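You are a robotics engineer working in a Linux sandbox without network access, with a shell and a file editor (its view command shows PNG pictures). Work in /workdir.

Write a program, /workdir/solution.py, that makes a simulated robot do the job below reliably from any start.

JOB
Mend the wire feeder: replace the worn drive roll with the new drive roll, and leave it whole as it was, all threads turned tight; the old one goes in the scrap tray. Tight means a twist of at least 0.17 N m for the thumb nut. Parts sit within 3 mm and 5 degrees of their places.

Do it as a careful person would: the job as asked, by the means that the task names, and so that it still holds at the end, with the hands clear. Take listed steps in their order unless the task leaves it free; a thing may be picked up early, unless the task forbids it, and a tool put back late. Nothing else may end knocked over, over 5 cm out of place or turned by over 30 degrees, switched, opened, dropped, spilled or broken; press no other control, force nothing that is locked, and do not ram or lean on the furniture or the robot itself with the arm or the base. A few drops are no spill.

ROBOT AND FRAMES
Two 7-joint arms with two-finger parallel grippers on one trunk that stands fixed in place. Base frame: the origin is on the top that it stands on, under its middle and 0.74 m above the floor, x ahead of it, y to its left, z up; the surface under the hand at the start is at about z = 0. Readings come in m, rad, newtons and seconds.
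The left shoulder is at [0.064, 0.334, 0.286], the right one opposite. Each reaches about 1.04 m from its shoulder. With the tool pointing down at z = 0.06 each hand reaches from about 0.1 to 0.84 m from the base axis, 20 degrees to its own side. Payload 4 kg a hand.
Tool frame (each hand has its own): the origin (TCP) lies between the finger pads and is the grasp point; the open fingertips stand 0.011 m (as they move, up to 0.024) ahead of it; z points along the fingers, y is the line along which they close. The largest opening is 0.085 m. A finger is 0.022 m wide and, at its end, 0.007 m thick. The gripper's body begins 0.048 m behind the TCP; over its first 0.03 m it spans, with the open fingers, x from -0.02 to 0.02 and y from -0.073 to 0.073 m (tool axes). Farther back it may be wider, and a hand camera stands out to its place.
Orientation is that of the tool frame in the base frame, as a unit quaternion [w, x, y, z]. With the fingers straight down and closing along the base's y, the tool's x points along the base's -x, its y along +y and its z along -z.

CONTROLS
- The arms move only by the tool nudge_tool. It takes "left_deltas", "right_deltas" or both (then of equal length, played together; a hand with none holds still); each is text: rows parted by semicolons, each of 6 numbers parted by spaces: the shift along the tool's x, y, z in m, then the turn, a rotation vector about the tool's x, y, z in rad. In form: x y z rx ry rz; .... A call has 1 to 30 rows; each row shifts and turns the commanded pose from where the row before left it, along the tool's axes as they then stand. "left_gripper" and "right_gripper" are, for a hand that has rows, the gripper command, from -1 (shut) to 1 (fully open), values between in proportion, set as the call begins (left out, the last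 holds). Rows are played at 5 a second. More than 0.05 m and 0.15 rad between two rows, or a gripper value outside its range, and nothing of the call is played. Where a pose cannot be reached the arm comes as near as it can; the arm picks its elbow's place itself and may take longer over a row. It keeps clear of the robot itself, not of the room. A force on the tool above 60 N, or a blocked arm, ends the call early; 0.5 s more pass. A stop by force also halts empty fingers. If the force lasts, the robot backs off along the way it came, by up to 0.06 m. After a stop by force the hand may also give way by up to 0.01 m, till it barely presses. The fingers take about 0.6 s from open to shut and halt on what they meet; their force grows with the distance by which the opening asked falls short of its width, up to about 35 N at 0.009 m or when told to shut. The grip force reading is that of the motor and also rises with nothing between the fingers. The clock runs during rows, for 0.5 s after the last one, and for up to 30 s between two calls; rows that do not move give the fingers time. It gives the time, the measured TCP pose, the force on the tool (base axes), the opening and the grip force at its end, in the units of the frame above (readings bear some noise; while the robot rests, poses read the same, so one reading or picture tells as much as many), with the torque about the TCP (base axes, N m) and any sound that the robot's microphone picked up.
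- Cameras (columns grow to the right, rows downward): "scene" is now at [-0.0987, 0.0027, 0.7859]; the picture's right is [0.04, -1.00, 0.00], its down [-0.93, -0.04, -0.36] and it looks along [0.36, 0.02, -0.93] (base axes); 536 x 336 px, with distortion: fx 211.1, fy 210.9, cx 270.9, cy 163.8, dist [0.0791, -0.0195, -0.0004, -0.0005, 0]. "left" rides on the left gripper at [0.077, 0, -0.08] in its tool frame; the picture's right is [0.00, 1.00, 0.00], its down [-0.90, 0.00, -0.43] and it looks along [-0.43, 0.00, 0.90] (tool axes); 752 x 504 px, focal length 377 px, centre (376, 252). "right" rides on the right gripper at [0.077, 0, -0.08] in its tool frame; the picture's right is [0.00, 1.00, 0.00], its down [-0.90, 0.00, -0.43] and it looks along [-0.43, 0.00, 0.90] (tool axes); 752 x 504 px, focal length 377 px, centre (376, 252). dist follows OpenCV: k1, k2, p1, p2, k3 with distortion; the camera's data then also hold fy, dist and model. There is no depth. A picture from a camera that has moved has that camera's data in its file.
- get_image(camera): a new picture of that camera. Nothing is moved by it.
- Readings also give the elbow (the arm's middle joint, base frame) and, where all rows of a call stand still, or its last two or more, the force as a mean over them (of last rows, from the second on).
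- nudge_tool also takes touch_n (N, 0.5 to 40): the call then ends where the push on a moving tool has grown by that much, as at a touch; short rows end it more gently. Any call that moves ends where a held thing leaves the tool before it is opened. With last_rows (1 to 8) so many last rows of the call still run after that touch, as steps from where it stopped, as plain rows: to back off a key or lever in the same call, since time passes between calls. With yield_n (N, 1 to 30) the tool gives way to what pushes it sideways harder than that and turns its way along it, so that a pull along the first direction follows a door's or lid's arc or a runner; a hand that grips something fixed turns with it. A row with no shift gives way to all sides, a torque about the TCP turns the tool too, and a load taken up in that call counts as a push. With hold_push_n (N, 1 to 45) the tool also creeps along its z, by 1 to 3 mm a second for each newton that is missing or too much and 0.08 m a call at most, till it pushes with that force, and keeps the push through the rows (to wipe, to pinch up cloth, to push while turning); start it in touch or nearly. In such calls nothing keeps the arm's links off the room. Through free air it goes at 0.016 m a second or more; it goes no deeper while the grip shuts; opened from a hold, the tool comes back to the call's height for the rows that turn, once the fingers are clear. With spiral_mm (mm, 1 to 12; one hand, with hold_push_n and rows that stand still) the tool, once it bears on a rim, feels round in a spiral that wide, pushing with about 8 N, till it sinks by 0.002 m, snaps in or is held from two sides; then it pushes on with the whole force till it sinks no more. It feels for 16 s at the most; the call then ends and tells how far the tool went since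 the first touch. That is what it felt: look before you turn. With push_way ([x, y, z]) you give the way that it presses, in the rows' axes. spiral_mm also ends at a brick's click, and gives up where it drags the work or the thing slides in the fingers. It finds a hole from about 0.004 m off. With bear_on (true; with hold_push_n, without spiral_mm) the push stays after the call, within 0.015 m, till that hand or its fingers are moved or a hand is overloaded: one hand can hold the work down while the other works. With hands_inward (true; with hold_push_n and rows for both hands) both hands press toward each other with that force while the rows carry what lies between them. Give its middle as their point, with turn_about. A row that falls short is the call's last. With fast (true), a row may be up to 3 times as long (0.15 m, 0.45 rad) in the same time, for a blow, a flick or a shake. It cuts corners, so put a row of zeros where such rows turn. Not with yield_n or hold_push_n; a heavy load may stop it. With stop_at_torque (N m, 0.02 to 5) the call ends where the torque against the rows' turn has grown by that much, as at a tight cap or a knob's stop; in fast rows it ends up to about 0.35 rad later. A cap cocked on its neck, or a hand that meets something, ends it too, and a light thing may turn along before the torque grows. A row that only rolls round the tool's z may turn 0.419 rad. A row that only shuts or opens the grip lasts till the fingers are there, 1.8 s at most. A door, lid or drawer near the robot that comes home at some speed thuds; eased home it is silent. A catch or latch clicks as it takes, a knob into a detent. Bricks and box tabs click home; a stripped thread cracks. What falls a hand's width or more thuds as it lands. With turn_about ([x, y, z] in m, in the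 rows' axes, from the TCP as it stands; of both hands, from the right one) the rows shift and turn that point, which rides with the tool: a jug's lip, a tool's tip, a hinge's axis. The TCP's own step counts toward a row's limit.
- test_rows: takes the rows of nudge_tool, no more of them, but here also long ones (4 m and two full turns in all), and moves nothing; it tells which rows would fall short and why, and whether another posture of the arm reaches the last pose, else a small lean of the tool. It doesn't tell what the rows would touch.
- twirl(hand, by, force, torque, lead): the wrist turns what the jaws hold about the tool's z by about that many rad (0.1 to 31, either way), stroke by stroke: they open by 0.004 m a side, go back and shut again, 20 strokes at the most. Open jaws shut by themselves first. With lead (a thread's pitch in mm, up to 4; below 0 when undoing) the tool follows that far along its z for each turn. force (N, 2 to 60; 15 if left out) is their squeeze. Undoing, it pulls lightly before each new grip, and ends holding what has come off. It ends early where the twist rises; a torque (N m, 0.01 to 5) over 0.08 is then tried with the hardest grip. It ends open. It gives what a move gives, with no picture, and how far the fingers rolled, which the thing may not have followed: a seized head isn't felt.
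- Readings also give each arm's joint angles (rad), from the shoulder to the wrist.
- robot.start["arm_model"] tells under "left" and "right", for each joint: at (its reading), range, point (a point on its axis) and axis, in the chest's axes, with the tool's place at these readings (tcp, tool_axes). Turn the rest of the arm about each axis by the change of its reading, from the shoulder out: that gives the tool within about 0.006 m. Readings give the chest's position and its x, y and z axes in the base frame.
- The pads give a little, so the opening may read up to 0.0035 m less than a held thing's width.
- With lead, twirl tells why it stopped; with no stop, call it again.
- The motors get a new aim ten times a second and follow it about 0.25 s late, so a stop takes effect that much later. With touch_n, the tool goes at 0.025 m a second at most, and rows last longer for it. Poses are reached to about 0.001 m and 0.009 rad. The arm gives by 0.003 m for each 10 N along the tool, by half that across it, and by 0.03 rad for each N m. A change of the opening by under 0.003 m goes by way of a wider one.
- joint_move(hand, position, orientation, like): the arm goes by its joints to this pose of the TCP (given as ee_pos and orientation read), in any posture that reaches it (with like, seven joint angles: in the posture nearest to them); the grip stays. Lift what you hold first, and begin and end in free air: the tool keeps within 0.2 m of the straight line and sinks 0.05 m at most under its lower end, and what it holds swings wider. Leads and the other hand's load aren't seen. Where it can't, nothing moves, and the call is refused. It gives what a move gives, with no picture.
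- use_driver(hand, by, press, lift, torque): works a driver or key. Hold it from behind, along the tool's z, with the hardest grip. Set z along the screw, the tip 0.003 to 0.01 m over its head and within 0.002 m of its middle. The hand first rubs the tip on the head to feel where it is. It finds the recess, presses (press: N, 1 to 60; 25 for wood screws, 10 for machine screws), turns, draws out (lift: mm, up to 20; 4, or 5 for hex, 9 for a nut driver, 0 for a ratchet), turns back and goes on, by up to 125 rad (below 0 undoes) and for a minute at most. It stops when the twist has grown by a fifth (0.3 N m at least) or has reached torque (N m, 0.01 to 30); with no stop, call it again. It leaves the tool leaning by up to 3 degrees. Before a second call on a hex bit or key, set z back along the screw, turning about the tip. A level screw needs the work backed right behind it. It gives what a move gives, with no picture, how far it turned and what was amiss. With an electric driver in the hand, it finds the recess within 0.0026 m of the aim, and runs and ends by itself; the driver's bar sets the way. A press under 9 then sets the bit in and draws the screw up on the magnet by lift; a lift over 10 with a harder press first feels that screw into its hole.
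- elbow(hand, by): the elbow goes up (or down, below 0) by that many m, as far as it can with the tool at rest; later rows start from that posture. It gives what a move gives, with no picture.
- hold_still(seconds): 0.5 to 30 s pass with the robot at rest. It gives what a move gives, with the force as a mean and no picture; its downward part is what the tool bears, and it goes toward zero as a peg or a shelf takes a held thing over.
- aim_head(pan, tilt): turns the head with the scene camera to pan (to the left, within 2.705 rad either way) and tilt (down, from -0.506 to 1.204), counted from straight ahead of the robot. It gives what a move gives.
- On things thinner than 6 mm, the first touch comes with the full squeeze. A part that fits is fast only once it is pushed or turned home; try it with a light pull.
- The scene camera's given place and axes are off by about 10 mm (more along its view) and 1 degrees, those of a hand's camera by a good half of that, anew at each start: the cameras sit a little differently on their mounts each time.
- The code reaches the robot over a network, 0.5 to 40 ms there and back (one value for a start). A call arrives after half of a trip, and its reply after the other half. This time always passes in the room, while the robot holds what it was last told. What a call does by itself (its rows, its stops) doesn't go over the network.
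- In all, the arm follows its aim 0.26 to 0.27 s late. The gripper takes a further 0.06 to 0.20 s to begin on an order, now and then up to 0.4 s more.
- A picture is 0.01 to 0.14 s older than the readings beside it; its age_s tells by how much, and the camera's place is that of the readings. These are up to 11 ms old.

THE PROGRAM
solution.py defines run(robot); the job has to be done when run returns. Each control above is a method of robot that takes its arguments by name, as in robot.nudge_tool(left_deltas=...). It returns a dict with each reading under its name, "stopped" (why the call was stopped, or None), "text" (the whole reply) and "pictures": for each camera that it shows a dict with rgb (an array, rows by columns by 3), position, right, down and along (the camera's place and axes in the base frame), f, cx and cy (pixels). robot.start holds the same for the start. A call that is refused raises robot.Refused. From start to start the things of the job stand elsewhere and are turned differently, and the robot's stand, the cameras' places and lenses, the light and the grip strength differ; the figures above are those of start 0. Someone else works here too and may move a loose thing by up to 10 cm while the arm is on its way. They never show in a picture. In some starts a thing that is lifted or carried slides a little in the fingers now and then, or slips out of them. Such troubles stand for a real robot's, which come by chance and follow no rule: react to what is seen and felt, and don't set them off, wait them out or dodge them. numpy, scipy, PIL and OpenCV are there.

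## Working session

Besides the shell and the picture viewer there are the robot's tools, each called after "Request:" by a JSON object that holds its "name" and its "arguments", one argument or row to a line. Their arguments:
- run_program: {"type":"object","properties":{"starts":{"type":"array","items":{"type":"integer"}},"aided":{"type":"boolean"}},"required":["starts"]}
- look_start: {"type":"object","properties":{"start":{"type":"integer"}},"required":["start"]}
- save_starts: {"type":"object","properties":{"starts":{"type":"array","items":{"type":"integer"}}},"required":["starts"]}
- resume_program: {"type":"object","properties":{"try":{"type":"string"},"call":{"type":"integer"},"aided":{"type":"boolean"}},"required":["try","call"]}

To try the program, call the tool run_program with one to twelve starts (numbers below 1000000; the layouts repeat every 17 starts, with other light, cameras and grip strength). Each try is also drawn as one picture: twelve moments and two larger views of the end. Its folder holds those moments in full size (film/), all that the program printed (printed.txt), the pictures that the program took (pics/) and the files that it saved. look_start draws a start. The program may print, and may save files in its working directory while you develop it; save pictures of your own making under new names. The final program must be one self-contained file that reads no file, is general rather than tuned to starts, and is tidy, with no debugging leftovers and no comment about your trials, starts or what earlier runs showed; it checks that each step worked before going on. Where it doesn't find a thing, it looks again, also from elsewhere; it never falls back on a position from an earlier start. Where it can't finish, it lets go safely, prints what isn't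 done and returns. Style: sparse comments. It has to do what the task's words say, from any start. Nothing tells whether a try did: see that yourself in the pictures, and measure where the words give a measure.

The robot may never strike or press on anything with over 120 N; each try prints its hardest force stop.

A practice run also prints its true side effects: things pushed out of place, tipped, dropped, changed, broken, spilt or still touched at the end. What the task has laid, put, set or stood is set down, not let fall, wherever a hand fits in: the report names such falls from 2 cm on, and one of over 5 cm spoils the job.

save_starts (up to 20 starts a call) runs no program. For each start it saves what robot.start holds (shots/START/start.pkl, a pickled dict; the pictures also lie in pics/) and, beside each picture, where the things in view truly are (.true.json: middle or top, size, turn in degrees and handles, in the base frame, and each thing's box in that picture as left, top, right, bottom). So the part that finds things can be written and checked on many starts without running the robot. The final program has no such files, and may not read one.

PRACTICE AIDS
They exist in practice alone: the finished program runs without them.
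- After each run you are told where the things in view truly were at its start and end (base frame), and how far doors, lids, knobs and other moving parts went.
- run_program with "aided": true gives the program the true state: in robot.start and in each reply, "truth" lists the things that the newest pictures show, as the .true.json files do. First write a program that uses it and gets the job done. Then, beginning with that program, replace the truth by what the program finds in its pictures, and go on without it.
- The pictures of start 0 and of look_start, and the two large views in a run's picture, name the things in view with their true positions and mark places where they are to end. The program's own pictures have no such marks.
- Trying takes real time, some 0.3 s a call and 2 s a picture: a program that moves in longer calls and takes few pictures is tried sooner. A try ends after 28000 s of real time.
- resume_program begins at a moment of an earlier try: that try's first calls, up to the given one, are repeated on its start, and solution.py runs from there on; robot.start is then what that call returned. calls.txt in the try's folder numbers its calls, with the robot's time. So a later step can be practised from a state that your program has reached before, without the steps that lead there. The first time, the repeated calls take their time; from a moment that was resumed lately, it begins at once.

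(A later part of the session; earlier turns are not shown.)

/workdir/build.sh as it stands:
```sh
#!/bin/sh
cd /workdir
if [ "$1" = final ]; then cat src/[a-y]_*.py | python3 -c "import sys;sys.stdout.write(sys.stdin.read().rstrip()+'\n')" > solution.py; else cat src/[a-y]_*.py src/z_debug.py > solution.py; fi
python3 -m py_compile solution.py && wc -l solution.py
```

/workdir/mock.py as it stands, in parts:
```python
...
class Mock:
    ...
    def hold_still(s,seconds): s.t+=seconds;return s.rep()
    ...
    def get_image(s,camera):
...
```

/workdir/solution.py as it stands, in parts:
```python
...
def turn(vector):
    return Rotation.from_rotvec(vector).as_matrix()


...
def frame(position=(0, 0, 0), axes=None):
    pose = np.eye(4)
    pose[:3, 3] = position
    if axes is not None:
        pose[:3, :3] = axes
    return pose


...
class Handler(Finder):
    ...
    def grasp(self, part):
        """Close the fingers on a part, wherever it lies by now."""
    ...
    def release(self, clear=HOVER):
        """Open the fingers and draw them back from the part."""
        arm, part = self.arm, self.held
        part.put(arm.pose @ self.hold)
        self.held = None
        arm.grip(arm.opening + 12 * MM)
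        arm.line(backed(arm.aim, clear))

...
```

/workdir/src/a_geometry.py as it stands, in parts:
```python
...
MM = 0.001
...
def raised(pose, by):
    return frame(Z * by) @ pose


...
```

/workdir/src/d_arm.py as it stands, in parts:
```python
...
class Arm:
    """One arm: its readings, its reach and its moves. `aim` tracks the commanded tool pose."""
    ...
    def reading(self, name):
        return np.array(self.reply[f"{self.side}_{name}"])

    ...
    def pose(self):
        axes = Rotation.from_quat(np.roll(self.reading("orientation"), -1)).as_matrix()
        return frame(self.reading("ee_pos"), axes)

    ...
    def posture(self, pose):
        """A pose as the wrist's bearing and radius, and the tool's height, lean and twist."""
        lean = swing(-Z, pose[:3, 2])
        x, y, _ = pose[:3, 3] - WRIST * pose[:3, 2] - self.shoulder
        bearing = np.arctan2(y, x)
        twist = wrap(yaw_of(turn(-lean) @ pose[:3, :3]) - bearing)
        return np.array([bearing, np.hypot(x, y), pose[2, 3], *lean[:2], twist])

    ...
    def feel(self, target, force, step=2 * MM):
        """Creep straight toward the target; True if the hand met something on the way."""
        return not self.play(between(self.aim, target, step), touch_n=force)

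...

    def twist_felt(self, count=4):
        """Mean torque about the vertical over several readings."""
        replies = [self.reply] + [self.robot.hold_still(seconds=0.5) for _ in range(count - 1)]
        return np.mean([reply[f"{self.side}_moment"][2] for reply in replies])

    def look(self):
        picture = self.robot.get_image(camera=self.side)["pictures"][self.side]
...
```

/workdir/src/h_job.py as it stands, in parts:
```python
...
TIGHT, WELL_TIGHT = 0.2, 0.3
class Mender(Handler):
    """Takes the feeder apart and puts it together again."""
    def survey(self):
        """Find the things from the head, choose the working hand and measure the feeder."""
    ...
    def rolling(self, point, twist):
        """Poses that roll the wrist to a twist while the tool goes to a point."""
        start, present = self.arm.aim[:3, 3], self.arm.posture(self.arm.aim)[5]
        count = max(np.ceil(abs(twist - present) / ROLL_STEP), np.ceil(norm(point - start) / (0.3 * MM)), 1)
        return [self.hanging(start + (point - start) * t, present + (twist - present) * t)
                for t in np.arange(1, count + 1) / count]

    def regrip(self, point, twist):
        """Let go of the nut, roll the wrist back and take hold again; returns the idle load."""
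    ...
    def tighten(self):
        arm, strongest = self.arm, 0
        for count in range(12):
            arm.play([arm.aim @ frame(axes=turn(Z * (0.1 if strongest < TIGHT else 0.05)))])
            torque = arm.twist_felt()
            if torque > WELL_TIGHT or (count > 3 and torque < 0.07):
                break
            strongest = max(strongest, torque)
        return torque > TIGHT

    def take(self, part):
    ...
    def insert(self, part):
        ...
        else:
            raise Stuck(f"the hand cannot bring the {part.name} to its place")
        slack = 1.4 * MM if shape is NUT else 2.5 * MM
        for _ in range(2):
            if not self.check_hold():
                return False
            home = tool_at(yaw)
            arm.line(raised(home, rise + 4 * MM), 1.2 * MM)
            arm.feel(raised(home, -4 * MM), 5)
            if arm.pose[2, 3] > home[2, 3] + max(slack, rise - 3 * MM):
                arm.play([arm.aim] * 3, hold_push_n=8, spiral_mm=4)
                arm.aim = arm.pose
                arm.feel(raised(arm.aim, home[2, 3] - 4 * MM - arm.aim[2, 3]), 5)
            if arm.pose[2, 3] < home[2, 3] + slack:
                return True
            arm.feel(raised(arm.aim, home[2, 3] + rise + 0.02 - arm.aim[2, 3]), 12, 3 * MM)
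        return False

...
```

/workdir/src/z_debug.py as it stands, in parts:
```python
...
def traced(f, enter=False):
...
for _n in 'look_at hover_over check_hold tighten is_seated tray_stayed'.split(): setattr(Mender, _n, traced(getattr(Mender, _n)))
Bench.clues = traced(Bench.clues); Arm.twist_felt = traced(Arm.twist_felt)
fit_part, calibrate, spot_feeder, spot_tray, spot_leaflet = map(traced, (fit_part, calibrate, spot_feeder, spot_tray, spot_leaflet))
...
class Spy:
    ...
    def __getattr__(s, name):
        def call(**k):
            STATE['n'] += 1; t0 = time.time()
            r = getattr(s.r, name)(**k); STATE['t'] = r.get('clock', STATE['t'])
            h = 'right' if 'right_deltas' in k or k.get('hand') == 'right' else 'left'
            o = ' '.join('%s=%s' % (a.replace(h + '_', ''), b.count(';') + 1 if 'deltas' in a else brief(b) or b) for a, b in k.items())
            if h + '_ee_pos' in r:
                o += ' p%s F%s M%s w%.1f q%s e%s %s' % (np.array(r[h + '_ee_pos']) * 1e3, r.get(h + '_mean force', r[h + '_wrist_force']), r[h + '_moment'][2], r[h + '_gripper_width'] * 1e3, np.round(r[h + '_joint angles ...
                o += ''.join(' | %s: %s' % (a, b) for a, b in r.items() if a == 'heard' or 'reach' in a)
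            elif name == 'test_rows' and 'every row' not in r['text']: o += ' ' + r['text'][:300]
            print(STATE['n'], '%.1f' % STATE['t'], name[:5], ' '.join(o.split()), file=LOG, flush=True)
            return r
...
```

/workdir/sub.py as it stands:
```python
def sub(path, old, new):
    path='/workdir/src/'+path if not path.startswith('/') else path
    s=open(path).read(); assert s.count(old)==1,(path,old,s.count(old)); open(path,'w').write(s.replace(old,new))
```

```bash
cd /workdir && R=runs/012_start17; sed -n 121,190p $R/printed.txt | cut -c1-130 | tr -s ' ' | awk '/twist_felt/{printf "%s:%s ", $1, $NF; next}{print}' | grep -v fit_part; awk '$1>=268 && $1<=345' $R/calls.log | grep -v -e hold_ -e test_ | sed 's/ q\[.*e\[[^]]*\]//' | cut -c1-150
```

```text
241 487 is_seated collar v241 -> True 
== 241 fit bridge cpu 30
241 487 take bridge
243 494 hover_over bridge -> [<0.0 0.0 20.1 y0.0 t180.0> 0.026 0.04] 
249 500 check_hold -> True <-0.7 0.8 20.0 y0.2 t180.0>
249 500 take bridge -> True 
249 500 insert bridge
252 507 check_hold -> True <-0.4 0.8 21.8 y0.2 t179.2>
257 518 insert bridge -> True 
260 522 is_seated bridge v260 -> True 
== 260 fit second thumb nut cpu 31
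260 522 take second thumb nut
262 526 hover_over second thumb nut -> [<0.0 0.0 15.3 y-70.0 t180.0> 0.0247 0.0387] 
268 533 check_hold -> True <-0.7 0.5 14.9 y-70.1 t179.1>
268 533 take second thumb nut -> True 
268 533 insert second thumb nut
271 538 check_hold -> True <-0.8 0.5 13.0 y-70.1 t179.5>
276 560 insert second thumb nut -> True 
277 561 screw_on second thumb nut
324:0.1 328:0.16 332:0.247 336:0.213 340:0.193 344:0.245 348:0.118 352:0.075 356:0.03 356 710 tighten -> False 
367:0.182 371:0.15 375:0.0125 379:-0.03 383:0.0975 387:0.225 391:0.198 395:0.163 399:0.133 403:0.0675 403 757 tighten -> False 
414:0.247 418:0.208 422:0.193 426:0.177 430:0.128 434:0.075 438:0.0125 438 792 tighten -> False 
449:0.253 453:0.215 457:0.185 461:0.155 465:0.143 469:0.07 473:0.015 473 828 tighten -> False 
484:0.245 488:0.267 492:0.215 496:0.19 500:0.13 504:0.0675 
268 532.9 get_i camera=left
270 537.6 nudge deltas=19 p[222.1 -95.7 134.4] F[-0.05, 0.05, -0.44] M0.03 w24.6
271 537.6 get_i camera=left
272 539.1 nudge deltas=4 p[219.4 -92.9 114. ] F[0.11, -0.11, -0.82] M0.03 w24.6
273 540.3 nudge deltas=3 p[219.4 -95.1 113.8] F[0.29, 0.14, -0.7] M0.02 w24.6
274 541.8 nudge deltas=6 touch_n=5 p[220.2 -94.9 108.7] F[3.4, 1.4, 0.0] M0.03 w24.3 stopped in row 5 (left hand): the force on the tool changed by as
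276 560.2 nudge deltas=3 touch_n=5 p[220.3 -94.7 107.2] F[-0.9, -2.2, 0.5] M-0.01 w24.2 stopped in row 3 (left hand): the force on the tool changed by
277 561.0 nudge deltas=1 p[220.4 -94.7 107.2] F[-3.5, -2.6, 2.5] M0.01 w24.2
278 564.9 nudge deltas=17 stop_at_torque=0.12 p[219.7 -95. 106.6] F[-2.8, -2.9, 1.9] M0.02 w24.2
279 566.5 nudge deltas=2 gripper=-0.207 p[221.5 -93.3 103.2] F[0.2, -0.1, 1.1] M0.0 w34.3
280 571.4 nudge deltas=22 p[219.9 -93.2 103.5] F[0.19, -0.01, -0.22] M-0.01 w34.3
281 572.5 nudge deltas=3 p[219.5 -94.4 104. ] F[0.16, 0.06, 0.1] M-0.01 w34.3
282 573.6 nudge deltas=3 p[220.1 -95.9 103. ] F[0.24, -0.06, -0.54] M0.0 w34.3
283 575.0 nudge deltas=2 gripper=-1 p[219.6 -95.6 103.2] F[-1.12, 0.83, 0.47] M0.01 w24.1
284 579.5 nudge deltas=20 stop_at_torque=0.12 p[220.4 -95.1 102.6] F[0.1, 4.1, -0.4] M0.02 w24.1
285 581.0 nudge deltas=2 gripper=-0.207 p[219.3 -95.7 103.7] F[0.3, -0.1, 0.0] M-0.03 w34.0
286 586.0 nudge deltas=22 p[219.7 -96. 103. ] F[-0.06, 0.13, -0.09] M0.0 w34.0
287 587.1 nudge deltas=2 gripper=-1 p[219.4 -95.8 103.1] F[-0.63, 0.66, 0.28] M-0.01 w23.7
288 591.6 nudge deltas=20 stop_at_torque=0.12 p[221.1 -95.1 102.3] F[-0.4, 2.4, 0.3] M0.0 w23.7
289 592.8 nudge deltas=2 gripper=-0.207 p[220.1 -97. 103.5] F[-0.4, 0.4, 0.5] M0.02 w33.9
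290 597.7 nudge deltas=22 p[220.3 -96.5 103.3] F[-0.14, 0.05, 0.08] M-0.01 w33.9
291 598.8 nudge deltas=2 gripper=-1 p[219.4 -95.9 103.2] F[-1.53, 1.09, 0.86] M0.0 w24.0
292 603.4 nudge deltas=20 stop_at_torque=0.12 p[220.9 -95.3 102.5] F[1.0, 3.0, 0.5] M0.01 w24.0
293 604.5 nudge deltas=2 gripper=-0.207 p[219.3 -96.4 103.6] F[0.2, 0.3, 0.8] M-0.01 w34.0
294 609.4 nudge deltas=22 p[219.8 -97.1 104.6] F[-0.08, 0.02, 0.27] M-0.02 w34.0
295 610.5 nudge deltas=3 p[219.2 -95.7 103.6] F[0.03, 0.16, -0.02] M0.02 w34.0
296 611.9 nudge deltas=2 gripper=-1 p[219. -95.8 103.7] F[0.1, 1.55, 0.24] M0.01 w24.0
297 616.4 nudge deltas=20 stop_at_torque=0.12 p[220.9 -95.2 102.8] F[1.0, 2.7, 1.2] M0.0 w24.0
298 617.5 nudge deltas=2 gripper=-0.207 p[220.3 -95.8 101.7] F[-0.4, -0.1, -0.3] M-0.03 w34.1
299 622.5 nudge deltas=22 p[220.1 -95.8 102.9] F[0.21, 0.46, 0.24] M0.01 w34.1
300 623.6 nudge deltas=2 gripper=-1 p[219.6 -95.4 103. ] F[0.11, 0.0, 0.43] M-0.01 w23.8
301 628.1 nudge deltas=20 stop_at_torque=0.12 p[220.4 -95.1 102.4] F[1.7, 1.1, -0.5] M0.01 w23.8
302 629.5 nudge deltas=2 gripper=-0.207 p[219. -95.9 103.4] F[-0.1, -0.5, 0.9] M-0.01 w34.0
303 634.4 nudge deltas=22 p[219.8 -96.1 102.8] F[-0.17, 0.32, 0.31] M-0.01 w34.0
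304 635.5 nudge deltas=2 gripper=-1 p[219.4 -95.7 102.8] F[-0.92, 0.6, 0.5] M0.01 w24.1
305 640.0 nudge deltas=20 stop_at_torque=0.12 p[220.3 -95.2 102.3] F[1.2, 2.7, -0.8] M-0.03 w24.1
306 641.2 nudge deltas=2 gripper=-0.207 p[219.5 -95.3 103.1] F[-0.2, 0.2, 0.8] M-0.02 w34.1
307 646.1 nudge deltas=22 p[219.5 -94.6 103.9] F[0.04, 0.24, 0.0] M-0.02 w34.1
308 647.4 nudge deltas=2 gripper=-1 p[220. -95.1 104. ] F[1.21, -1.17, -0.05] M-0.01 w24.5
309 652.0 nudge deltas=20 stop_at_torque=0.12 p[220. -94.8 103.6] F[2.1, 2.7, 2.2] M-0.02 w23.8
310 653.1 nudge deltas=2 gripper=-0.207 p[219.2 -95.8 103.2] F[0.7, 0.0, 0.0] M-0.01 w33.8
311 658.0 nudge deltas=22 p[219.4 -95.4 102.9] F[-0.04, 0.12, -0.1] M-0.01 w33.8
312 659.1 nudge deltas=2 gripper=-1 p[219.5 -95.5 103. ] F[0.06, -0.11, 0.35] M0.03 w24.5
313 663.7 nudge deltas=20 stop_at_torque=0.12 p[220.6 -95.2 102.3] F[1.3, 0.6, 0.6] M-0.01 w24.2
314 664.8 nudge deltas=2 gripper=-0.207 p[219.2 -95.4 102.5] F[0.4, 0.6, -0.6] M0.0 w34.0
315 669.7 nudge deltas=22 p[219.9 -95.2 103.3] F[-0.18, -0.18, -0.3] M0.0 w34.0
316 671.0 nudge deltas=2 gripper=-1 p[219.9 -95.1 103.3] F[-0.09, 0.1, 0.37] M0.01 w24.3
317 672.5 nudge deltas=20 stop_at_torque=0.12 p[219.4 -95.2 103.2] F[0.0, -0.4, -0.4] M-0.16 w24.0 stopped in row 5 (left hand): the torque grew by th
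318 673.6 nudge deltas=2 gripper=-0.207 p[219.4 -95.3 103.2] F[0.4, -0.4, 0.4] M-0.03 w34.0
319 674.9 nudge deltas=4 p[219.4 -95.1 103.3] F[0.09, -0.25, -0.33] M-0.05 w34.0
320 676.3 nudge deltas=2 gripper=-1 p[219.4 -95. 103.3] F[0.16, 0.3, 0.28] M0.01 w23.9
321 677.0 nudge deltas=1 p[219.2 -95.2 103.2] F[-1.6, 3.9, 4.2] M0.19 w23.9
325 680.8 nudge deltas=1 p[219.1 -95.2 103.1] F[-2.3, 4.9, 4.3] M0.31 w23.9
329 684.5 nudge deltas=1 p[219.1 -95.1 103. ] F[-0.6, 3.6, 3.3] M0.39 w24.4
333 688.3 nudge deltas=1 p[219.2 -95. 102.9] F[-0.1, 1.0, 0.6] M0.41 w24.4
337 692.0 nudge deltas=1 p[219.1 -95. 102.8] F[1.2, 2.1, 1.1] M0.37 w24.4
341 695.8 nudge deltas=1 p[218.5 -94.9 103. ] F[-0.1, 4.6, 1.4] M0.32 w24.7
345 699.5 nudge deltas=1 p[219. -94.9 102.9] F[-1.7, 3.5, 0.8] M0.26 w24.7
```

```bash
cd /workdir; R=runs/012_start17; awk '($1>=320 && $1<=345) || ($1>=274 && $1<=276) || ($1>=253 && $1<=258) || ($1>=410 && $1<=420)' $R/calls.log | sed 's/ q\[.*e\[[^]]*\]//' | cut -c1-260; grep -n "hold_still\|Mz\|moment" runs/009_start0/solution.py | head; awk '$1>=80 && $1<=85' $R/calls.log | cut -c1-330
```

```text
253 508.6 nudge deltas=3 p[ 220.9 -152.3 115.6] F[0.28, 0.36, -1.03] M-0.01 w26.0
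254 509.7 nudge deltas=3 p[ 220.4 -150.7 117.3] F[-0.45, 0.31, -0.75] M0.0 w26.0
255 511.5 nudge deltas=14 touch_n=5 p[ 219.4 -151.1 110.3] F[0.5, 0.1, -0.3] M-0.01 w26.0 stopped in row 7 (left hand): the force on the tool changed by as much as w
256 517.7 nudge deltas=3 hold_push_n=8 spiral_mm=4 p[ 220.9 -150.1 91. ] F[-0.05, 1.47, 4.98] M0.03 w26.0 stopped in row 3 (left hand): it sank and bears again, or is held from two
257 518.4 nudge deltas=1 touch_n=5 p[ 220.9 -150.2 91. ] F[-1.2, 0.7, 0.5] M-0.01 w26.0
258 519.7 nudge deltas=2 gripper=-0.106 p[ 221.2 -149.2 89. ] F[-0.35, 0.18, 0.97] M0.01 w38.4
274 541.8 nudge deltas=6 touch_n=5 p[220.2 -94.9 108.7] F[3.4, 1.4, 0.0] M0.03 w24.3 stopped in row 5 (left hand): the force on the tool changed by as much as w
275 558.9 nudge deltas=3 hold_push_n=8 spiral_mm=4 p[220.3 -94.8 107.1] F[-0.21, 0.69, 7.14] M0.0 w24.2
276 560.2 nudge deltas=3 touch_n=5 p[220.3 -94.7 107.2] F[-0.9, -2.2, 0.5] M-0.01 w24.2 stopped in row 3 (left hand): the force on the tool changed by as much as w
320 676.3 nudge deltas=2 gripper=-1 p[219.4 -95. 103.3] F[0.16, 0.3, 0.28] M0.01 w23.9
321 677.0 nudge deltas=1 p[219.2 -95.2 103.2] F[-1.6, 3.9, 4.2] M0.19 w23.9
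322 678.0 hold_ seconds=0.5 p[219.2 -95.2 103.2] F[-1.44, 3.33, 3.46] M0.1 w23.9
323 679.0 hold_ seconds=0.5 p[219.2 -95.2 103.2] F[-1.47, 3.66, 3.27] M0.03 w23.9
324 680.0 hold_ seconds=0.5 p[219.2 -95.2 103.2] F[-1.38, 3.85, 3.21] M0.08 w23.9
325 680.8 nudge deltas=1 p[219.1 -95.2 103.1] F[-2.3, 4.9, 4.3] M0.31 w23.9
326 681.8 hold_ seconds=0.5 p[219.2 -95.2 103.1] F[-1.19, 4.24, 3.42] M0.16 w23.9
327 682.8 hold_ seconds=0.5 p[219.2 -95.2 103.1] F[-1.44, 4.43, 3.42] M0.09 w23.9
328 683.8 hold_ seconds=0.5 p[219.2 -95.2 103.1] F[-1.33, 4.16, 3.12] M0.08 w23.9
329 684.5 nudge deltas=1 p[219.1 -95.1 103. ] F[-0.6, 3.6, 3.3] M0.39 w24.4
330 685.5 hold_ seconds=0.5 p[219.1 -95. 103. ] F[0.29, 2.98, 2.84] M0.17 w24.4
331 686.5 hold_ seconds=0.5 p[219.1 -95. 103. ] F[0.78, 3.17, 3.14] M0.22 w24.4
332 687.5 hold_ seconds=0.5 p[219.1 -95.1 103. ] F[0.55, 3.71, 3.05] M0.21 w24.4
333 688.3 nudge deltas=1 p[219.2 -95. 102.9] F[-0.1, 1.0, 0.6] M0.41 w24.4
334 689.3 hold_ seconds=0.5 p[219.2 -95. 102.9] F[-0.04, 0.24, 0.41] M0.21 w24.4
335 690.3 hold_ seconds=0.5 p[219.2 -94.9 102.9] F[0.01, -0.1, 0.38] M0.16 w24.4
336 691.3 hold_ seconds=0.5 p[219.2 -94.9 102.9] F[-0.34, -0.05, 0.68] M0.07 w24.4
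337 692.0 nudge deltas=1 p[219.1 -95. 102.8] F[1.2, 2.1, 1.1] M0.37 w24.4
338 693.0 hold_ seconds=0.5 p[219. -95. 102.8] F[0.67, 2.88, 0.99] M0.19 w24.4
339 694.0 hold_ seconds=0.5 p[219. -95. 102.8] F[0.81, 3.29, 0.83] M0.09 w24.4
340 695.0 hold_ seconds=0.5 p[219. -95. 102.8] F[0.81, 3.21, 0.97] M0.12 w24.4
341 695.8 nudge deltas=1 p[218.5 -94.9 103. ] F[-0.1, 4.6, 1.4] M0.32 w24.7
342 696.8 hold_ seconds=0.5 p[218.5 -94.9 103. ] F[-0.05, 5.02, 0.93] M0.32 w24.7
343 697.8 hold_ seconds=0.5 p[218.5 -94.9 103. ] F[0.15, 4.88, 1.38] M0.16 w24.7
344 698.8 hold_ seconds=0.5 p[218.5 -94.9 103. ] F[0.19, 4.61, 1.2] M0.18 w24.7
345 699.5 nudge deltas=1 p[219. -94.9 102.9] F[-1.7, 3.5, 0.8] M0.26 w24.7
410 765.2 nudge deltas=2 gripper=-1 p[218.7 -96.5 102.3] F[-0.21, 0.14, 0.21] M-0.01 w23.7
411 766.0 nudge deltas=1 p[218.9 -96.2 102.3] F[-3.3, 1.5, 0.3] M0.42 w24.7
412 767.0 hold_ seconds=0.5 p[218.9 -96.2 102.2] F[-2.72, 1.24, 0.94] M0.28 w24.7
413 768.0 hold_ seconds=0.5 p[218.9 -96.2 102.2] F[-2.88, 1.35, 0.8] M0.12 w24.7
414 769.0 hold_ seconds=0.5 p[218.9 -96.2 102.2] F[-3.12, 1.66, 0.52] M0.17 w24.7
415 769.7 nudge deltas=1 p[219. -96.1 102.2] F[-4.1, 1.8, 0.0] M0.31 w24.9
416 770.8 hold_ seconds=0.5 p[219. -96.1 102.2] F[-2.93, 1.54, 0.59] M0.24 w24.9
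417 771.8 hold_ seconds=0.5 p[219. -96.1 102.1] F[-2.99, 1.68, 0.87] M0.12 w24.9
418 772.8 hold_ seconds=0.5 p[219. -96.1 102.1] F[-3.12, 1.63, 1.06] M0.16 w24.9
419 773.5 nudge deltas=1 p[219.1 -95.8 102.1] F[-2.9, 2.8, -0.3] M0.31 w24.9
420 774.5 hold_ seconds=0.5 p[219.1 -95.8 102.1] F[-2.46, 2.78, 0.07] M0.19 w24.9
11:        if hand+'_ee_pos' not in s.last: s.last=robot.hold_still(seconds=0.5)
21:        print('%.1f'%r['clock'],tag,'p',r[h+'_ee_pos'],'yaw %.3f'%np.arctan2(R[1,0],R[0,0]),'F',r[h+'_wrist_force'],'M',r[h+'_moment'],'w',r[h+'_gripper_width'],r[h+'_grip_force'],'q',np.round(r[h+'_joint angles'],2),ex)
80 175.3 nudge deltas=6 touch_n=5 p[ 219.6 -205.2 127.5] F[-0.6, -0.3, -0.8] M0.0 w24.7 q[ 1.6 0.8 0.6 1.4 -0.5 1.1 -1.7] e[0.05 0.02 0.58]
81 175.3 get_i camera=left
82 177.3 elbow hand=left by=0.02 p[ 219.7 -205.4 127. ] F[0.3, -0.5, 0.0] M0.03 w24.7 q[ 1.5 0.8 0.3 1.4 -0.3 1.1 -1.9] e[0.09 0.04 0.59]
83 177.3 test_ deltas=13
84 180.3 nudge deltas=14 p[310.7 23.8 43.8] F[0.9, -0.77, -2.61] M-0.05 w0.0 q[ 0.9 0.6 0.1 2. -0.2 0.6 -0.7] e[0.22 0.14 0.62] stopped in row 13 (left hand): the held thing left the tool; the commanded
85 180.3 test_ deltas=6
```

```bash
cd /workdir && python3 - <<'EOF'
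from sub import sub
sub('h_job.py','''        arm, strongest = self.arm, 0
        for count in range(12):
            arm.play([arm.aim @ frame(axes=turn(Z * (0.1 if strongest < TIGHT else 0.05)))])
            torque = arm.twist_felt()
            if torque > WELL_TIGHT or (count > 3 and torque < 0.07):
                break
            strongest = max(strongest, torque)
        return torque > TIGHT
''','''        """Turn the seated nut on in small steps; True once it has borne enough torque."""
        arm, torques = self.arm, []
        while len(torques) < 9:
            arm.play([arm.aim @ frame(axes=turn(Z * 0.1))])
            torques.append(arm.reading("moment")[2])
            if min(torques[-2:]) > TIGHT and len(torques) > 1 and torques[-1] > WELL_TIGHT:
                return True
        return sorted(torques)[-2] > TIGHT
''')
sub('d_arm.py','''    def twist_felt(self, count=4):
        """Mean torque about the vertical over several readings."""
        replies = [self.reply] + [self.robot.hold_still(seconds=0.5) for _ in range(count - 1)]
        return np.mean([reply[f"{self.side}_moment"][2] for reply in replies])

''','')
sub('z_debug.py','; Arm.twist_felt = traced(Arm.twist_felt)','')
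sub('z_debug.py',"STATE['n'] += 1; t0 = time.time()","STATE['n'] += 1; t0 = time.time()\n            if STATE['t'] > 1600 and 'Mock' not in globals(): raise RuntimeError('dev time limit')")
EOF
cat src/[a-y]_*.py > solution.py && cat >> solution.py <<'EOF'
def run(robot):
    m = Mender(robot); m.survey(); nut = m.bench.nuts[1]; arm = m.arm
    m.grasp(nut)
    point = np.r_[nut.pose[:2, 3], arm.aim[2, 3]]
    def truth(tag):
        r = robot.get_image(camera='left')
        t = r['truth']; t = t['things'] if isinstance(t, dict) and 'things' in t else t
        print(tag, [(x['yaw'], x['centre']) for x in t if x['name'] == 'thumb nut' and abs(x['centre'][1] - point[1]) < .02], 'twist %.2f' % arm.posture(arm.pose)[5])
    def steps(d, n, tag):
        out = []
        for i in range(n):
            arm.play([arm.aim @ frame(axes=turn(Z * d))]); out.append(float(arm.reading('moment')[2]))
        print(tag, out, arm.reply.get('heard')); truth('   ')
    _play = arm.play
    for k in range(3):
        m.regrip(point, -1.0); truth('start')
        steps(-0.08, 10, 'undo')
        arm.play(m.rolling(point, 1.0 + .3 * k)); truth('loose')
        met = not arm.play(m.rolling(point, -2.1), stop_at_torque=0.12); truth('met %s %s' % (met, arm.reply['stopped']))
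        m.regrip(point, 0.2 * k); truth('regripped')
        def play(*a, **kw):
            r = _play(*a, **kw); print(' M', arm.reading('moment')[2], end=''); return r
        arm.play = play; r = m.tighten(); arm.play = _play
        truth('\ntighten %s' % r)
    m.release(); truth('released')
EOF
```

```text
(no output)
```

Request:
{"name": "run_program", "arguments": {
  "starts": [17],
  "aided": true
}}

```text
start 17: the program ran to its end; ended at 118 s after 117 calls; force stops 0; side effects: none; picture: runs/013_start17/film.png
truly, at the start (base frame, m): new drive roll middle [0.325, 0.197, 0.006], turned 49.0 degrees; bearing bridge middle [0.22, -0.15, 0.072], turned -90.0 degrees; thumb nut middle [0.22, -0.095, 0.085], turned -90.0 degrees; thumb nut middle [0.22, -0.205, 0.085], turned -90.0 degrees; worn drive roll middle [0.22, -0.15, 0.048], turned -90.0 degrees; scrap top [0.22, -0.41, 0.004], turned -87.0 degrees; leaflet middle [0.498, -0.108, 0.133], turned -101.0 degrees; scrap tray middle [0.22, -0.41, 0.015], turned -87.0 degrees
truly, at the end (base frame, m): new drive roll middle [0.325, 0.197, 0.006], turned 49.0 degrees; bearing bridge middle [0.22, -0.15, 0.072], turned -90.0 degrees; thumb nut middle [0.22, -0.095, 0.085], turned -120.0 degrees; thumb nut middle [0.22, -0.205, 0.085], turned -90.0 degrees; worn drive roll middle [0.22, -0.15, 0.048], turned -90.0 degrees; scrap top [0.22, -0.41, 0.004], turned -87.0 degrees; leaflet middle [0.498, -0.108, 0.133], turned -101.0 degrees; scrap tray middle [0.22, -0.41, 0.015], turned -87.0 degrees
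start [(-90.0, [0.22, -0.095, 0.085])] twist -1.00
undo [-0.02, -0.02, -0.02, -0.01, -0.01, -0.02, 0.0, -0.02, -0.02, 0.01] None
    [(-44.0, [0.22, -0.095, 0.085])] twist -0.20
loose [(25.0, [0.22, -0.095, 0.085])] twist 1.00
met True stopped in row 12 (left hand): the torque grew by the amount asked; the commanded pose is now the measured one [(-99.0, [0.22, -0.095, 0.085])] twist -1.27
regripped [(-99.0, [0.22, -0.095, 0.085])] twist -0.00
 M 0.12 M 0.17 M 0.08 M 0.19 M 0.31 M 0.34
tighten True [(-116.0, [0.22, -0.095, 0.085])] twist -0.59
start [(-116.0, [0.22, -0.095, 0.085])] twist -0.99
undo [-0.27, -0.19, -0.18, -0.07, -0.06, -0.03, -0.01, -0.06, -0.03, -0.03] None
    [(-70.0, [0.22, -0.095, 0.085])] twist -0.20
loose [(17.0, [0.22, -0.095, 0.085])] twist 1.30
met True stopped in row 11 (left hand): the torque grew by the amount asked; the commanded pose is now the measured one [(-100.0, [0.22, -0.095, 0.085])] twist -0.79
regripped [(-100.0, [0.22, -0.095, 0.085])] twist 0.21
 M 0.19 M 0.32 M 0.36
tighten True [(-116.0, [0.22, -0.095, 0.085])] twist -0.08
start [(-116.0, [0.22, -0.095, 0.085])] twist -1.00
undo [-0.18, -0.16, -0.14, -0.11, -0.06, -0.1, -0.02, 0.0, 0.03, -0.05] None
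    [(-70.0, [0.22, -0.095, 0.085])] twist -0.20
loose [(33.0, [0.22, -0.095, 0.085])] twist 1.60
met True stopped in row 12 (left hand): the torque grew by the amount asked; the commanded pose is now the measured one [(-100.0, [0.22, -0.095, 0.085])] twist -0.77
regripped [(-100.0, [0.22, -0.095, 0.085])] twist 0.40
 M 0.08 M 0.09 M 0.18 M 0.16 M 0.31 M 0.32
tighten True [(-120.0, [0.22, -0.095, 0.085])] twist -0.19
released [(-120.0, [0.22, -0.095, 0.085])] twist -0.20
```

```bash
cd /workdir && python3 - <<'EOF'
from sub import sub
sub('h_job.py','''            arm.feel(raised(home, -4 * MM), 5)
            if arm.pose[2, 3] > home[2, 3] + max(slack, rise - 3 * MM):
                arm.play([arm.aim] * 3, hold_push_n=8, spiral_mm=4)
                arm.aim = arm.pose
                arm.feel(raised(arm.aim, home[2, 3] - 4 * MM - arm.aim[2, 3]), 5)
            if arm.pose[2, 3] < home[2, 3] + slack:
                return True
''','''            for attempt in range(4):
                if attempt == 2:
                    arm.play([arm.aim] * 3, hold_push_n=8, spiral_mm=4)
                    arm.aim = arm.pose
                    home[:2, 3] = arm.aim[:2, 3]
                arm.feel(raised(home, -4 * MM), 5 + attempt)
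                if arm.pose[2, 3] < home[2, 3] + slack:
                    return True
''')
EOF
./build.sh
```

```text
1729 solution.py
```

Request:
{"name": "run_program", "arguments": {
  "starts": [18,19,20]
}}

```text
start 18: the program ran to its end; ended at 865 s after 411 calls; force stops 0; side effects: none; picture: runs/014_start18/film.png
truly, at the start (base frame, m): new drive roll middle [0.045, 0.154, 0.006], turned 94.0 degrees; bearing bridge middle [0.262, -0.092, 0.072], turned -45.0 degrees; thumb nut middle [0.223, -0.053, 0.085], turned -45.0 degrees; thumb nut middle [0.3, -0.131, 0.085], turned -45.0 degrees; worn drive roll middle [0.262, -0.092, 0.048], turned -45.0 degrees; scrap top [0.445, -0.276, 0.004], turned -42.0 degrees; leaflet middle [0.5, 0.109, 0.133], turned -50.0 degrees; scrap tray middle [0.445, -0.276, 0.015], turned -42.0 degrees
truly, at the end (base frame, m): new drive roll middle [0.262, -0.092, 0.048], turned 37.0 degrees; spacer collar middle [0.262, -0.092, 0.06], turned -54.0 degrees; bearing bridge middle [0.262, -0.092, 0.071], turned -45.0 degrees; thumb nut middle [0.223, -0.053, 0.085], turned 170.0 degrees; thumb nut middle [0.3, -0.131, 0.085], turned 138.0 degrees; worn drive roll middle [0.448, -0.266, 0.01], turned -32.0 degrees; scrap top [0.445, -0.276, 0.004], turned -42.0 degrees; leaflet middle [0.5, 0.109, 0.133], turned -50.0 degrees; scrap tray middle [0.445, -0.276, 0.015], turned -42.0 degrees
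heck_hold  -> True <-0.4 -0.7 20.8 y0.0 t179.7>
277 567 take bridge -> True 
277 567 insert bridge
280 570   fit_part red26 [v280] <260.3 -91.5 111.0 y-45.1 t0.1> .. -> [<259.8 -91.2 111.1 y-45.1 t0.1> 0.922] 
280 570   check_hold  -> True <-0.9 -0.5 20.7 y0.0 t179.5>
282 576 insert bridge -> True 
285 578 fit_part red26 [v285] <261.4 -90.8 71.5 y-44.9 t0.0> .. .. -> [<261.5 -90.8 71.4 y-44.9 t0.0> 0.835] 
285 578 is_seated bridge v285 -> True 
== 285 fit second thumb nut cpu 43
285 578 take second thumb nut
287 583   hover_over second thumb nut -> [<0.0 0.0 15.3 y-60.0 t180.0> 0.0247 0.0387] 
288 583   fit_part brass25 [v288] <138.1 -159.3 11.1 y0.0 t0.0> .. .. -> [<138.0 -159.0 11.1 y0.0 t0.0> 0.878] 
293 591   fit_part brass25 [v293] <138.5 -158.7 42.2 y0.0 t0.0> .. -> [<138.6 -158.6 41.5 y0.0 t3.1> 0.912] 
293 591   check_hold  -> True <-0.1 -0.2 16.0 y-60.3 t177.0>
293 591 take second thumb nut -> True 
293 591 insert second thumb nut
296 595   fit_part brass25 [v296] <222.7 -52.5 116.7 y84.5 t3.2> .. -> [<222.7 -52.3 115.5 y84.5 t2.5> 0.788] 
296 595   check_hold  -> True <-0.1 -0.4 17.2 y-60.3 t177.8>
298 599 insert second thumb nut -> True 
299 599 screw_on second thumb nut
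343 717   tighten  -> True 
343 717 screw_on second thumb nut -> True 
346 720 fit_part brass25 [v346] <222.5 -52.0 87.6 y-44.9 t0.0> .. .. -> [<222.5 -52.0 87.7 y-44.9 t0.0> 0.86] 
346 720 is_seated second thumb nut v346 -> True 
== 346 fit first thumb nut cpu 47
346 720 take first thumb nut
348 724   hover_over first thumb nut -> [<0.0 0.0 15.3 y-20.0 t180.0> 0.0247 0.0387] 
349 724   fit_part brass25 [v349] <199.7 -208.7 11.1 y0.0 t0.0> .. .. -> [<200.1 -208.8 11.1 y0.0 t0.0> 0.871] 
354 732   fit_part brass25 [v354] <199.5 -208.6 41.7 y0.0 t0.0> .. -> [<199.6 -208.3 42.0 y-0.0 t0.4> 0.794] 
354 732   check_hold  -> True <-0.9 -0.3 13.9 y-19.9 t179.6>
354 732 take first thumb nut -> True 
354 732 insert first thumb nut
357 736   fit_part brass25 [v357] <300.4 -129.4 115.6 y49.1 t0.5> .. -> [<300.3 -129.1 114.0 y49.1 t0.7> 0.889] 
357 736   check_hold  -> True <-0.9 -0.6 15.5 y-19.9 t179.4>
359 739 insert first thumb nut -> True 
360 740 screw_on first thumb nut
405 858   tighten  -> True 
405 858 screw_on first thumb nut -> True 
408 861 fit_part brass25 [v408] <300.4 -129.7 87.6 y-44.9 t0.0> .. .. -> [<300.4 -129.6 87.5 y-44.9 t0.0> 0.852] 
408 861 is_seated first thumb nut v408 -> True 
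The feeder is mended.
411 865 look_at (261 -91 50) 0.3 -> v411 
real 935 cpu 50 sim 865

start 19: the program ran to its end; ended at 853 s after 406 calls; force stops 0; side effects: none; picture: runs/014_start19/film.png
truly, at the start (base frame, m): new drive roll middle [0.206, 0.063, 0.006], turned -124.0 degrees; bearing bridge middle [0.226, -0.127, 0.072], turned -45.0 degrees; thumb nut middle [0.187, -0.088, 0.085], turned -45.0 degrees; thumb nut middle [0.265, -0.166, 0.085], turned -45.0 degrees; worn drive roll middle [0.226, -0.127, 0.048], turned -45.0 degrees; scrap top [0.41, -0.311, 0.004], turned -42.0 degrees; leaflet middle [0.462, 0.054, 0.133], turned -54.0 degrees; scrap tray middle [0.41, -0.311, 0.015], turned -42.0 degrees
truly, at the end (base frame, m): new drive roll middle [0.227, -0.127, 0.048], turned 171.0 degrees; spacer collar middle [0.226, -0.127, 0.06], turned -58.0 degrees; bearing bridge middle [0.227, -0.127, 0.071], turned -45.0 degrees; thumb nut middle [0.187, -0.088, 0.085], turned -38.0 degrees; thumb nut middle [0.265, -0.166, 0.085], turned -109.0 degrees; worn drive roll middle [0.391, -0.289, 0.01], turned 17.0 degrees; scrap top [0.41, -0.311, 0.004], turned -42.0 degrees; leaflet middle [0.462, 0.054, 0.133], turned -54.0 degrees; scrap tray middle [0.41, -0.311, 0.015], turned -42.0 degrees
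mb nut v339 -> [(190 -88 88)] 
339 696     fit_part brass25 [v339] <165.7 -68.8 11.1 y0.0 t0.0> .. .. -> [<165.7 -68.8 11.1 y0.0 t0.0> 0] 
339 696     fit_part brass25 [v339] <165.7 -68.8 11.1 y30.0 t0.0> .. .. -> [<165.7 -68.8 11.1 y30.0 t0.0> 0] 
342 701     look_at (190 -88 88) 0.184 [v339] second thumb nut -> v342 
342 701     clues second thumb nut v342 -> [(185 -90 88)] 
342 701     fit_part brass25 [v339 v342] <188.1 -88.8 82.9 y0.0 t0.0> .. -> [<188.3 -88.7 82.5 y-0.1 t4.9> 0.61] 
342 701     fit_part brass25 [v339 v342] <188.1 -88.8 82.9 y30.0 t0.0> .. -> [<188.3 -88.7 82.7 y29.8 t4.2> 0.603] 
342 701     fit_part brass25 [v339 v342] <188.1 -88.8 82.9 y-120.0 t40.1> .. -> [<187.7 -88.0 87.8 y-118.9 t26.3> 0.623] 
342 701     fit_part brass25 [v339 v342] <188.1 -88.8 82.9 y-150.0 t40.1> .. -> [<186.6 -87.8 87.7 y-147.6 t1.9> 0.812] 
342 701     fit_part brass25 [v339 v342] <188.1 -88.8 82.9 y90.0 t90.0> .. -> [<189.2 -88.0 84.2 y85.8 t112.8> 0.491] 
342 701     fit_part brass25 [v339 v342] <188.1 -88.8 82.9 y60.0 t90.0> .. -> [<189.5 -88.0 84.8 y82.0 t110.4> 0.501] 
342 701     fit_part brass25 [v339 v342] <188.1 -88.8 82.9 y0.0 t180.0> .. -> [<190.4 -88.5 82.2 y-12.2 t156.4> 0.506] 
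342 701     fit_part brass25 [v339 v342] <188.1 -88.8 82.9 y30.0 t180.0> .. -> [<190.4 -88.5 82.2 y19.7 t156.4> 0.506] 
342 701   examine second thumb nut (191 -89 88) -> True 
342 701 is_seated second thumb nut v333 -> True 
== 342 fit first thumb nut cpu 58
342 701 take first thumb nut
344 711   hover_over first thumb nut -> [<0.0 0.0 15.3 y-120.0 t180.0> 0.0247 0.0387] 
345 711   fit_part brass25 [v345] <269.4 10.4 11.1 y0.0 t0.0> .. .. -> [<269.3 10.0 11.1 y0.0 t0.0> 0.929] 
350 719   fit_part brass25 [v350] <269.2 9.9 42.3 y0.0 t0.0> .. -> [<268.9 10.1 42.1 y-0.0 t0.3> 0.889] 
350 719   check_hold  -> True <-0.3 0.4 15.7 y-119.9 t179.7>
350 719 take first thumb nut -> True 
350 719 insert first thumb nut
353 725   fit_part brass25 [v353] <264.4 -165.4 116.7 y143.9 t0.2> .. -> [<264.3 -165.0 117.4 y143.9 t0.5> 0.725] 
353 725   check_hold  -> True <-0.3 0.0 15.0 y-119.9 t179.4>
355 728 insert first thumb nut -> True 
356 729 screw_on first thumb nut
400 846   tighten  -> True 
400 846 screw_on first thumb nut -> True 
403 849 fit_part brass25 [v403] <264.5 -165.5 87.6 y-44.9 t0.0> .. .. -> [<264.5 -165.5 87.3 y-44.9 t0.0> 0.789] 
403 849 is_seated first thumb nut v403 -> True 
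The feeder is mended.
406 853 look_at (226 -127 50) 0.3 -> v406 
real 908 cpu 61 sim 853

start 20: the program ran to its end; ended at 807 s after 507 calls; force stops 0; side effects: none; picture: runs/014_start20/film.png
truly, at the start (base frame, m): new drive roll middle [0.456, 0.108, 0.006], turned -148.0 degrees; bearing bridge middle [0.332, 0.163, 0.072], turned -135.0 degrees; thumb nut middle [0.371, 0.202, 0.085], turned -135.0 degrees; thumb nut middle [0.293, 0.124, 0.085], turned -135.0 degrees; worn drive roll middle [0.332, 0.163, 0.048], turned -135.0 degrees; scrap top [0.149, -0.021, 0.004], turned -132.0 degrees; leaflet middle [0.542, -0.043, 0.133], turned -139.0 degrees; scrap tray middle [0.149, -0.021, 0.015], turned -132.0 degrees
truly, at the end (base frame, m): new drive roll middle [0.456, 0.108, 0.006], turned -148.0 degrees; spacer collar middle [0.559, 0.321, 0.006], turned -110.0 degrees; bearing bridge middle [0.401, 0.44, 0.005], turned -112.0 degrees; thumb nut middle [0.55, 0.238, 0.009], turned -178.0 degrees; thumb nut middle [0.494, 0.176, 0.013], turned 143.0 degrees; worn drive roll middle [0.175, -0.119, 0.006], turned 51.0 degrees; scrap top [0.148, -0.021, 0.004], turned -132.0 degrees; leaflet middle [0.542, -0.043, 0.133], turned -139.0 degrees; scrap tray middle [0.148, -0.021, 0.015], turned -132.0 degrees
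pot_tray v435 -> [<142.3 -23.2 0.0 y48.0 t0.0> 0.937] 
438 722 tray_stayed  -> False 
438 722 find_tray 
441 724   look_at (142 -23 0) 0.3 [] -> v441 
441 724   spot_tray v441 -> [<144.3 -22.9 0.0 y49.3 t0.0> 0.936] 
444 727 tray_stayed  -> False 
444 727 find_tray 
447 730   look_at (144 -23 0) 0.3 [] -> v447 
447 730   spot_tray v447 -> [<143.8 -22.1 0.0 y48.9 t0.0> 0.94] 
447 730 park 
453 738   fit_part rust40 [v453] <190.3 -179.9 6.0 y0.0 t0.0> .. .. -> [<190.3 -179.9 6.0 y0.0 t0.0> 0.856] 
453 738 find_tray 
456 742   look_at (144 -22 0) 0.3 [] -> v456 
456 742   spot_tray v456 -> [<144.2 -23.4 0.0 y49.6 t0.0> 0.946] 
456 742 take worn roll
458 748   hover_over worn roll -> [<0.0 0.0 17.9 y-60.0 t180.0> 0.04 0.054] 
459 748   fit_part rust40 [v459] <190.3 -179.9 6.0 y0.0 t0.0> .. .. -> [<190.2 -180.0 6.0 y0.0 t0.0> 0.889] 
465 756   fit_part rust40 [v465] <192.0 -178.8 33.5 y0.0 t0.0> .. -> [<191.3 -179.0 33.1 y0.0 t0.6> 0.801] 
465 756   check_hold  -> True <-0.8 0.7 18.3 y-60.0 t179.5>
465 756 take worn roll -> True 
468 759 tray_stayed  -> False 
468 759 find_tray 
471 762   look_at (144 -23 0) 0.3 [] -> v471 
471 762   spot_tray v471 -> [<143.9 -22.6 0.0 y49.0 t0.0> 0.943] 
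474 765 tray_stayed  -> False 
474 765 find_tray 
477 768   look_at (144 -23 0) 0.3 [] -> v477 
477 768   spot_tray v477 -> [<143.3 -21.8 0.0 y48.0 t0.0> 0.94] 
480 770 tray_stayed  -> False 
480 770 find_tray 
483 773   look_at (143 -22 0) 0.3 [] -> v483 
483 773   spot_tray v483 -> [<143.5 -22.4 0.0 y48.8 t0.0> 0.942] 
483 773 park 
489 782   fit_part rust40 [v489] <190.7 -180.3 6.0 y0.0 t0.0> .. .. -> [<191.3 -180.1 6.0 y0.0 t0.0> 0.848] 
489 782 find_tray 
492 785   look_at (144 -22 0) 0.3 [] -> v492 
492 785   spot_tray v492 -> [<143.4 -23.8 0.0 y48.7 t0.0> 0.946] 
492 785 take worn roll
494 790   hover_over worn roll -> [<0.0 0.0 17.9 y-60.0 t180.0> 0.04 0.054] 
495 790   fit_part rust40 [v495] <191.3 -180.1 6.0 y0.0 t0.0> .. .. -> [<191.0 -180.1 6.0 y0.0 t0.0> 0.871] 
502 800   fit_part rust40 [v502] <190.1 -181.3 30.5 y0.0 t0.0> .. -> [<189.3 -181.6 30.4 y0.0 t0.5> 0.788] 
502 800   check_hold  -> True <0.3 0.7 16.7 y-60.0 t179.2>
502 800 take worn roll -> True 
Trying again: a part slipped out of the fingers.
Stopped: the worn roll did not get to its place. Not done: lay the worn roll in the scrap tray; fit the new roll; fit the collar; fit the bridge; fit the second thumb nut; fit the first thumb nut.
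507 807 look_at (332 162 50) 0.3 -> v507 
real 912 cpu 95 sim 807
```

```bash
cd /workdir && ls runs/014_start20/pics | head -5; ls runs/014_start20/pics | wc -l; cat runs/014_start20/pics/$(ls runs/014_start20/pics | grep json | sed -n 8p) | head -c 900; echo; cat > pk.py <<'EOF'
import sys,glob,re,os
from PIL import Image,ImageDraw
def picfile(run,n):
    ids=[int(l.split()[0]) for l in open(run+'/calls.log') if ' get_i ' in l]
    fs=sorted(f for f in glob.glob(run+'/pics/*.png') if not os.path.basename(f).startswith('000'))
    assert len(fs)==len(ids),(len(fs),len(ids))
    return fs[ids.index(n)]
if __name__=='__main__':
    cols,sc=int(sys.argv[1]),float(sys.argv[2]);ims=[]
    for a in sys.argv[3:]:
        if not a.isdigit(): run='runs/'+a;continue
        im=Image.open(picfile(run,int(a))).convert('RGB').resize((int(752*sc),int(504*sc)));ImageDraw.Draw(im).text((4,4),run[5:]+' '+a,fill=(0,255,0));ims.append(im)
    w,h=ims[0].size;M=Image.new('RGB',(w*cols,h*-(-len(ims)//cols)))
    for i,im in enumerate(ims): M.paste(im,(i%cols*w,i//cols*h))
    M.save('pics/m.png')
EOF
grep -n "v333" runs/014_start19/printed.txt | head -3; python3 pk.py 2 1 014_start20 441 444 014_start19 333 339
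```

```text
000_left.json
000_left.png
000_right.json
000_right.png
000_scene.json
232
{"position": [0.3179, 0.0556, 0.2393], "right": [-0.9823, -0.1876, 0.0011], "down": [-0.1688, 0.887, 0.4298], "along": [-0.0816, 0.4219, -0.9029], "f": 376.7, "cx": 376.0, "cy": 252.0, "age_s": 0.035}
183:333 691 fit_part brass25 [v333] <186.6 -87.8 87.6 y-44.9 t0.0> .. .. -> [<186.6 -87.8 87.6 y-44.9 t0.0> 0.392] 
203:342 701 is_seated second thumb nut v333 -> True 
```

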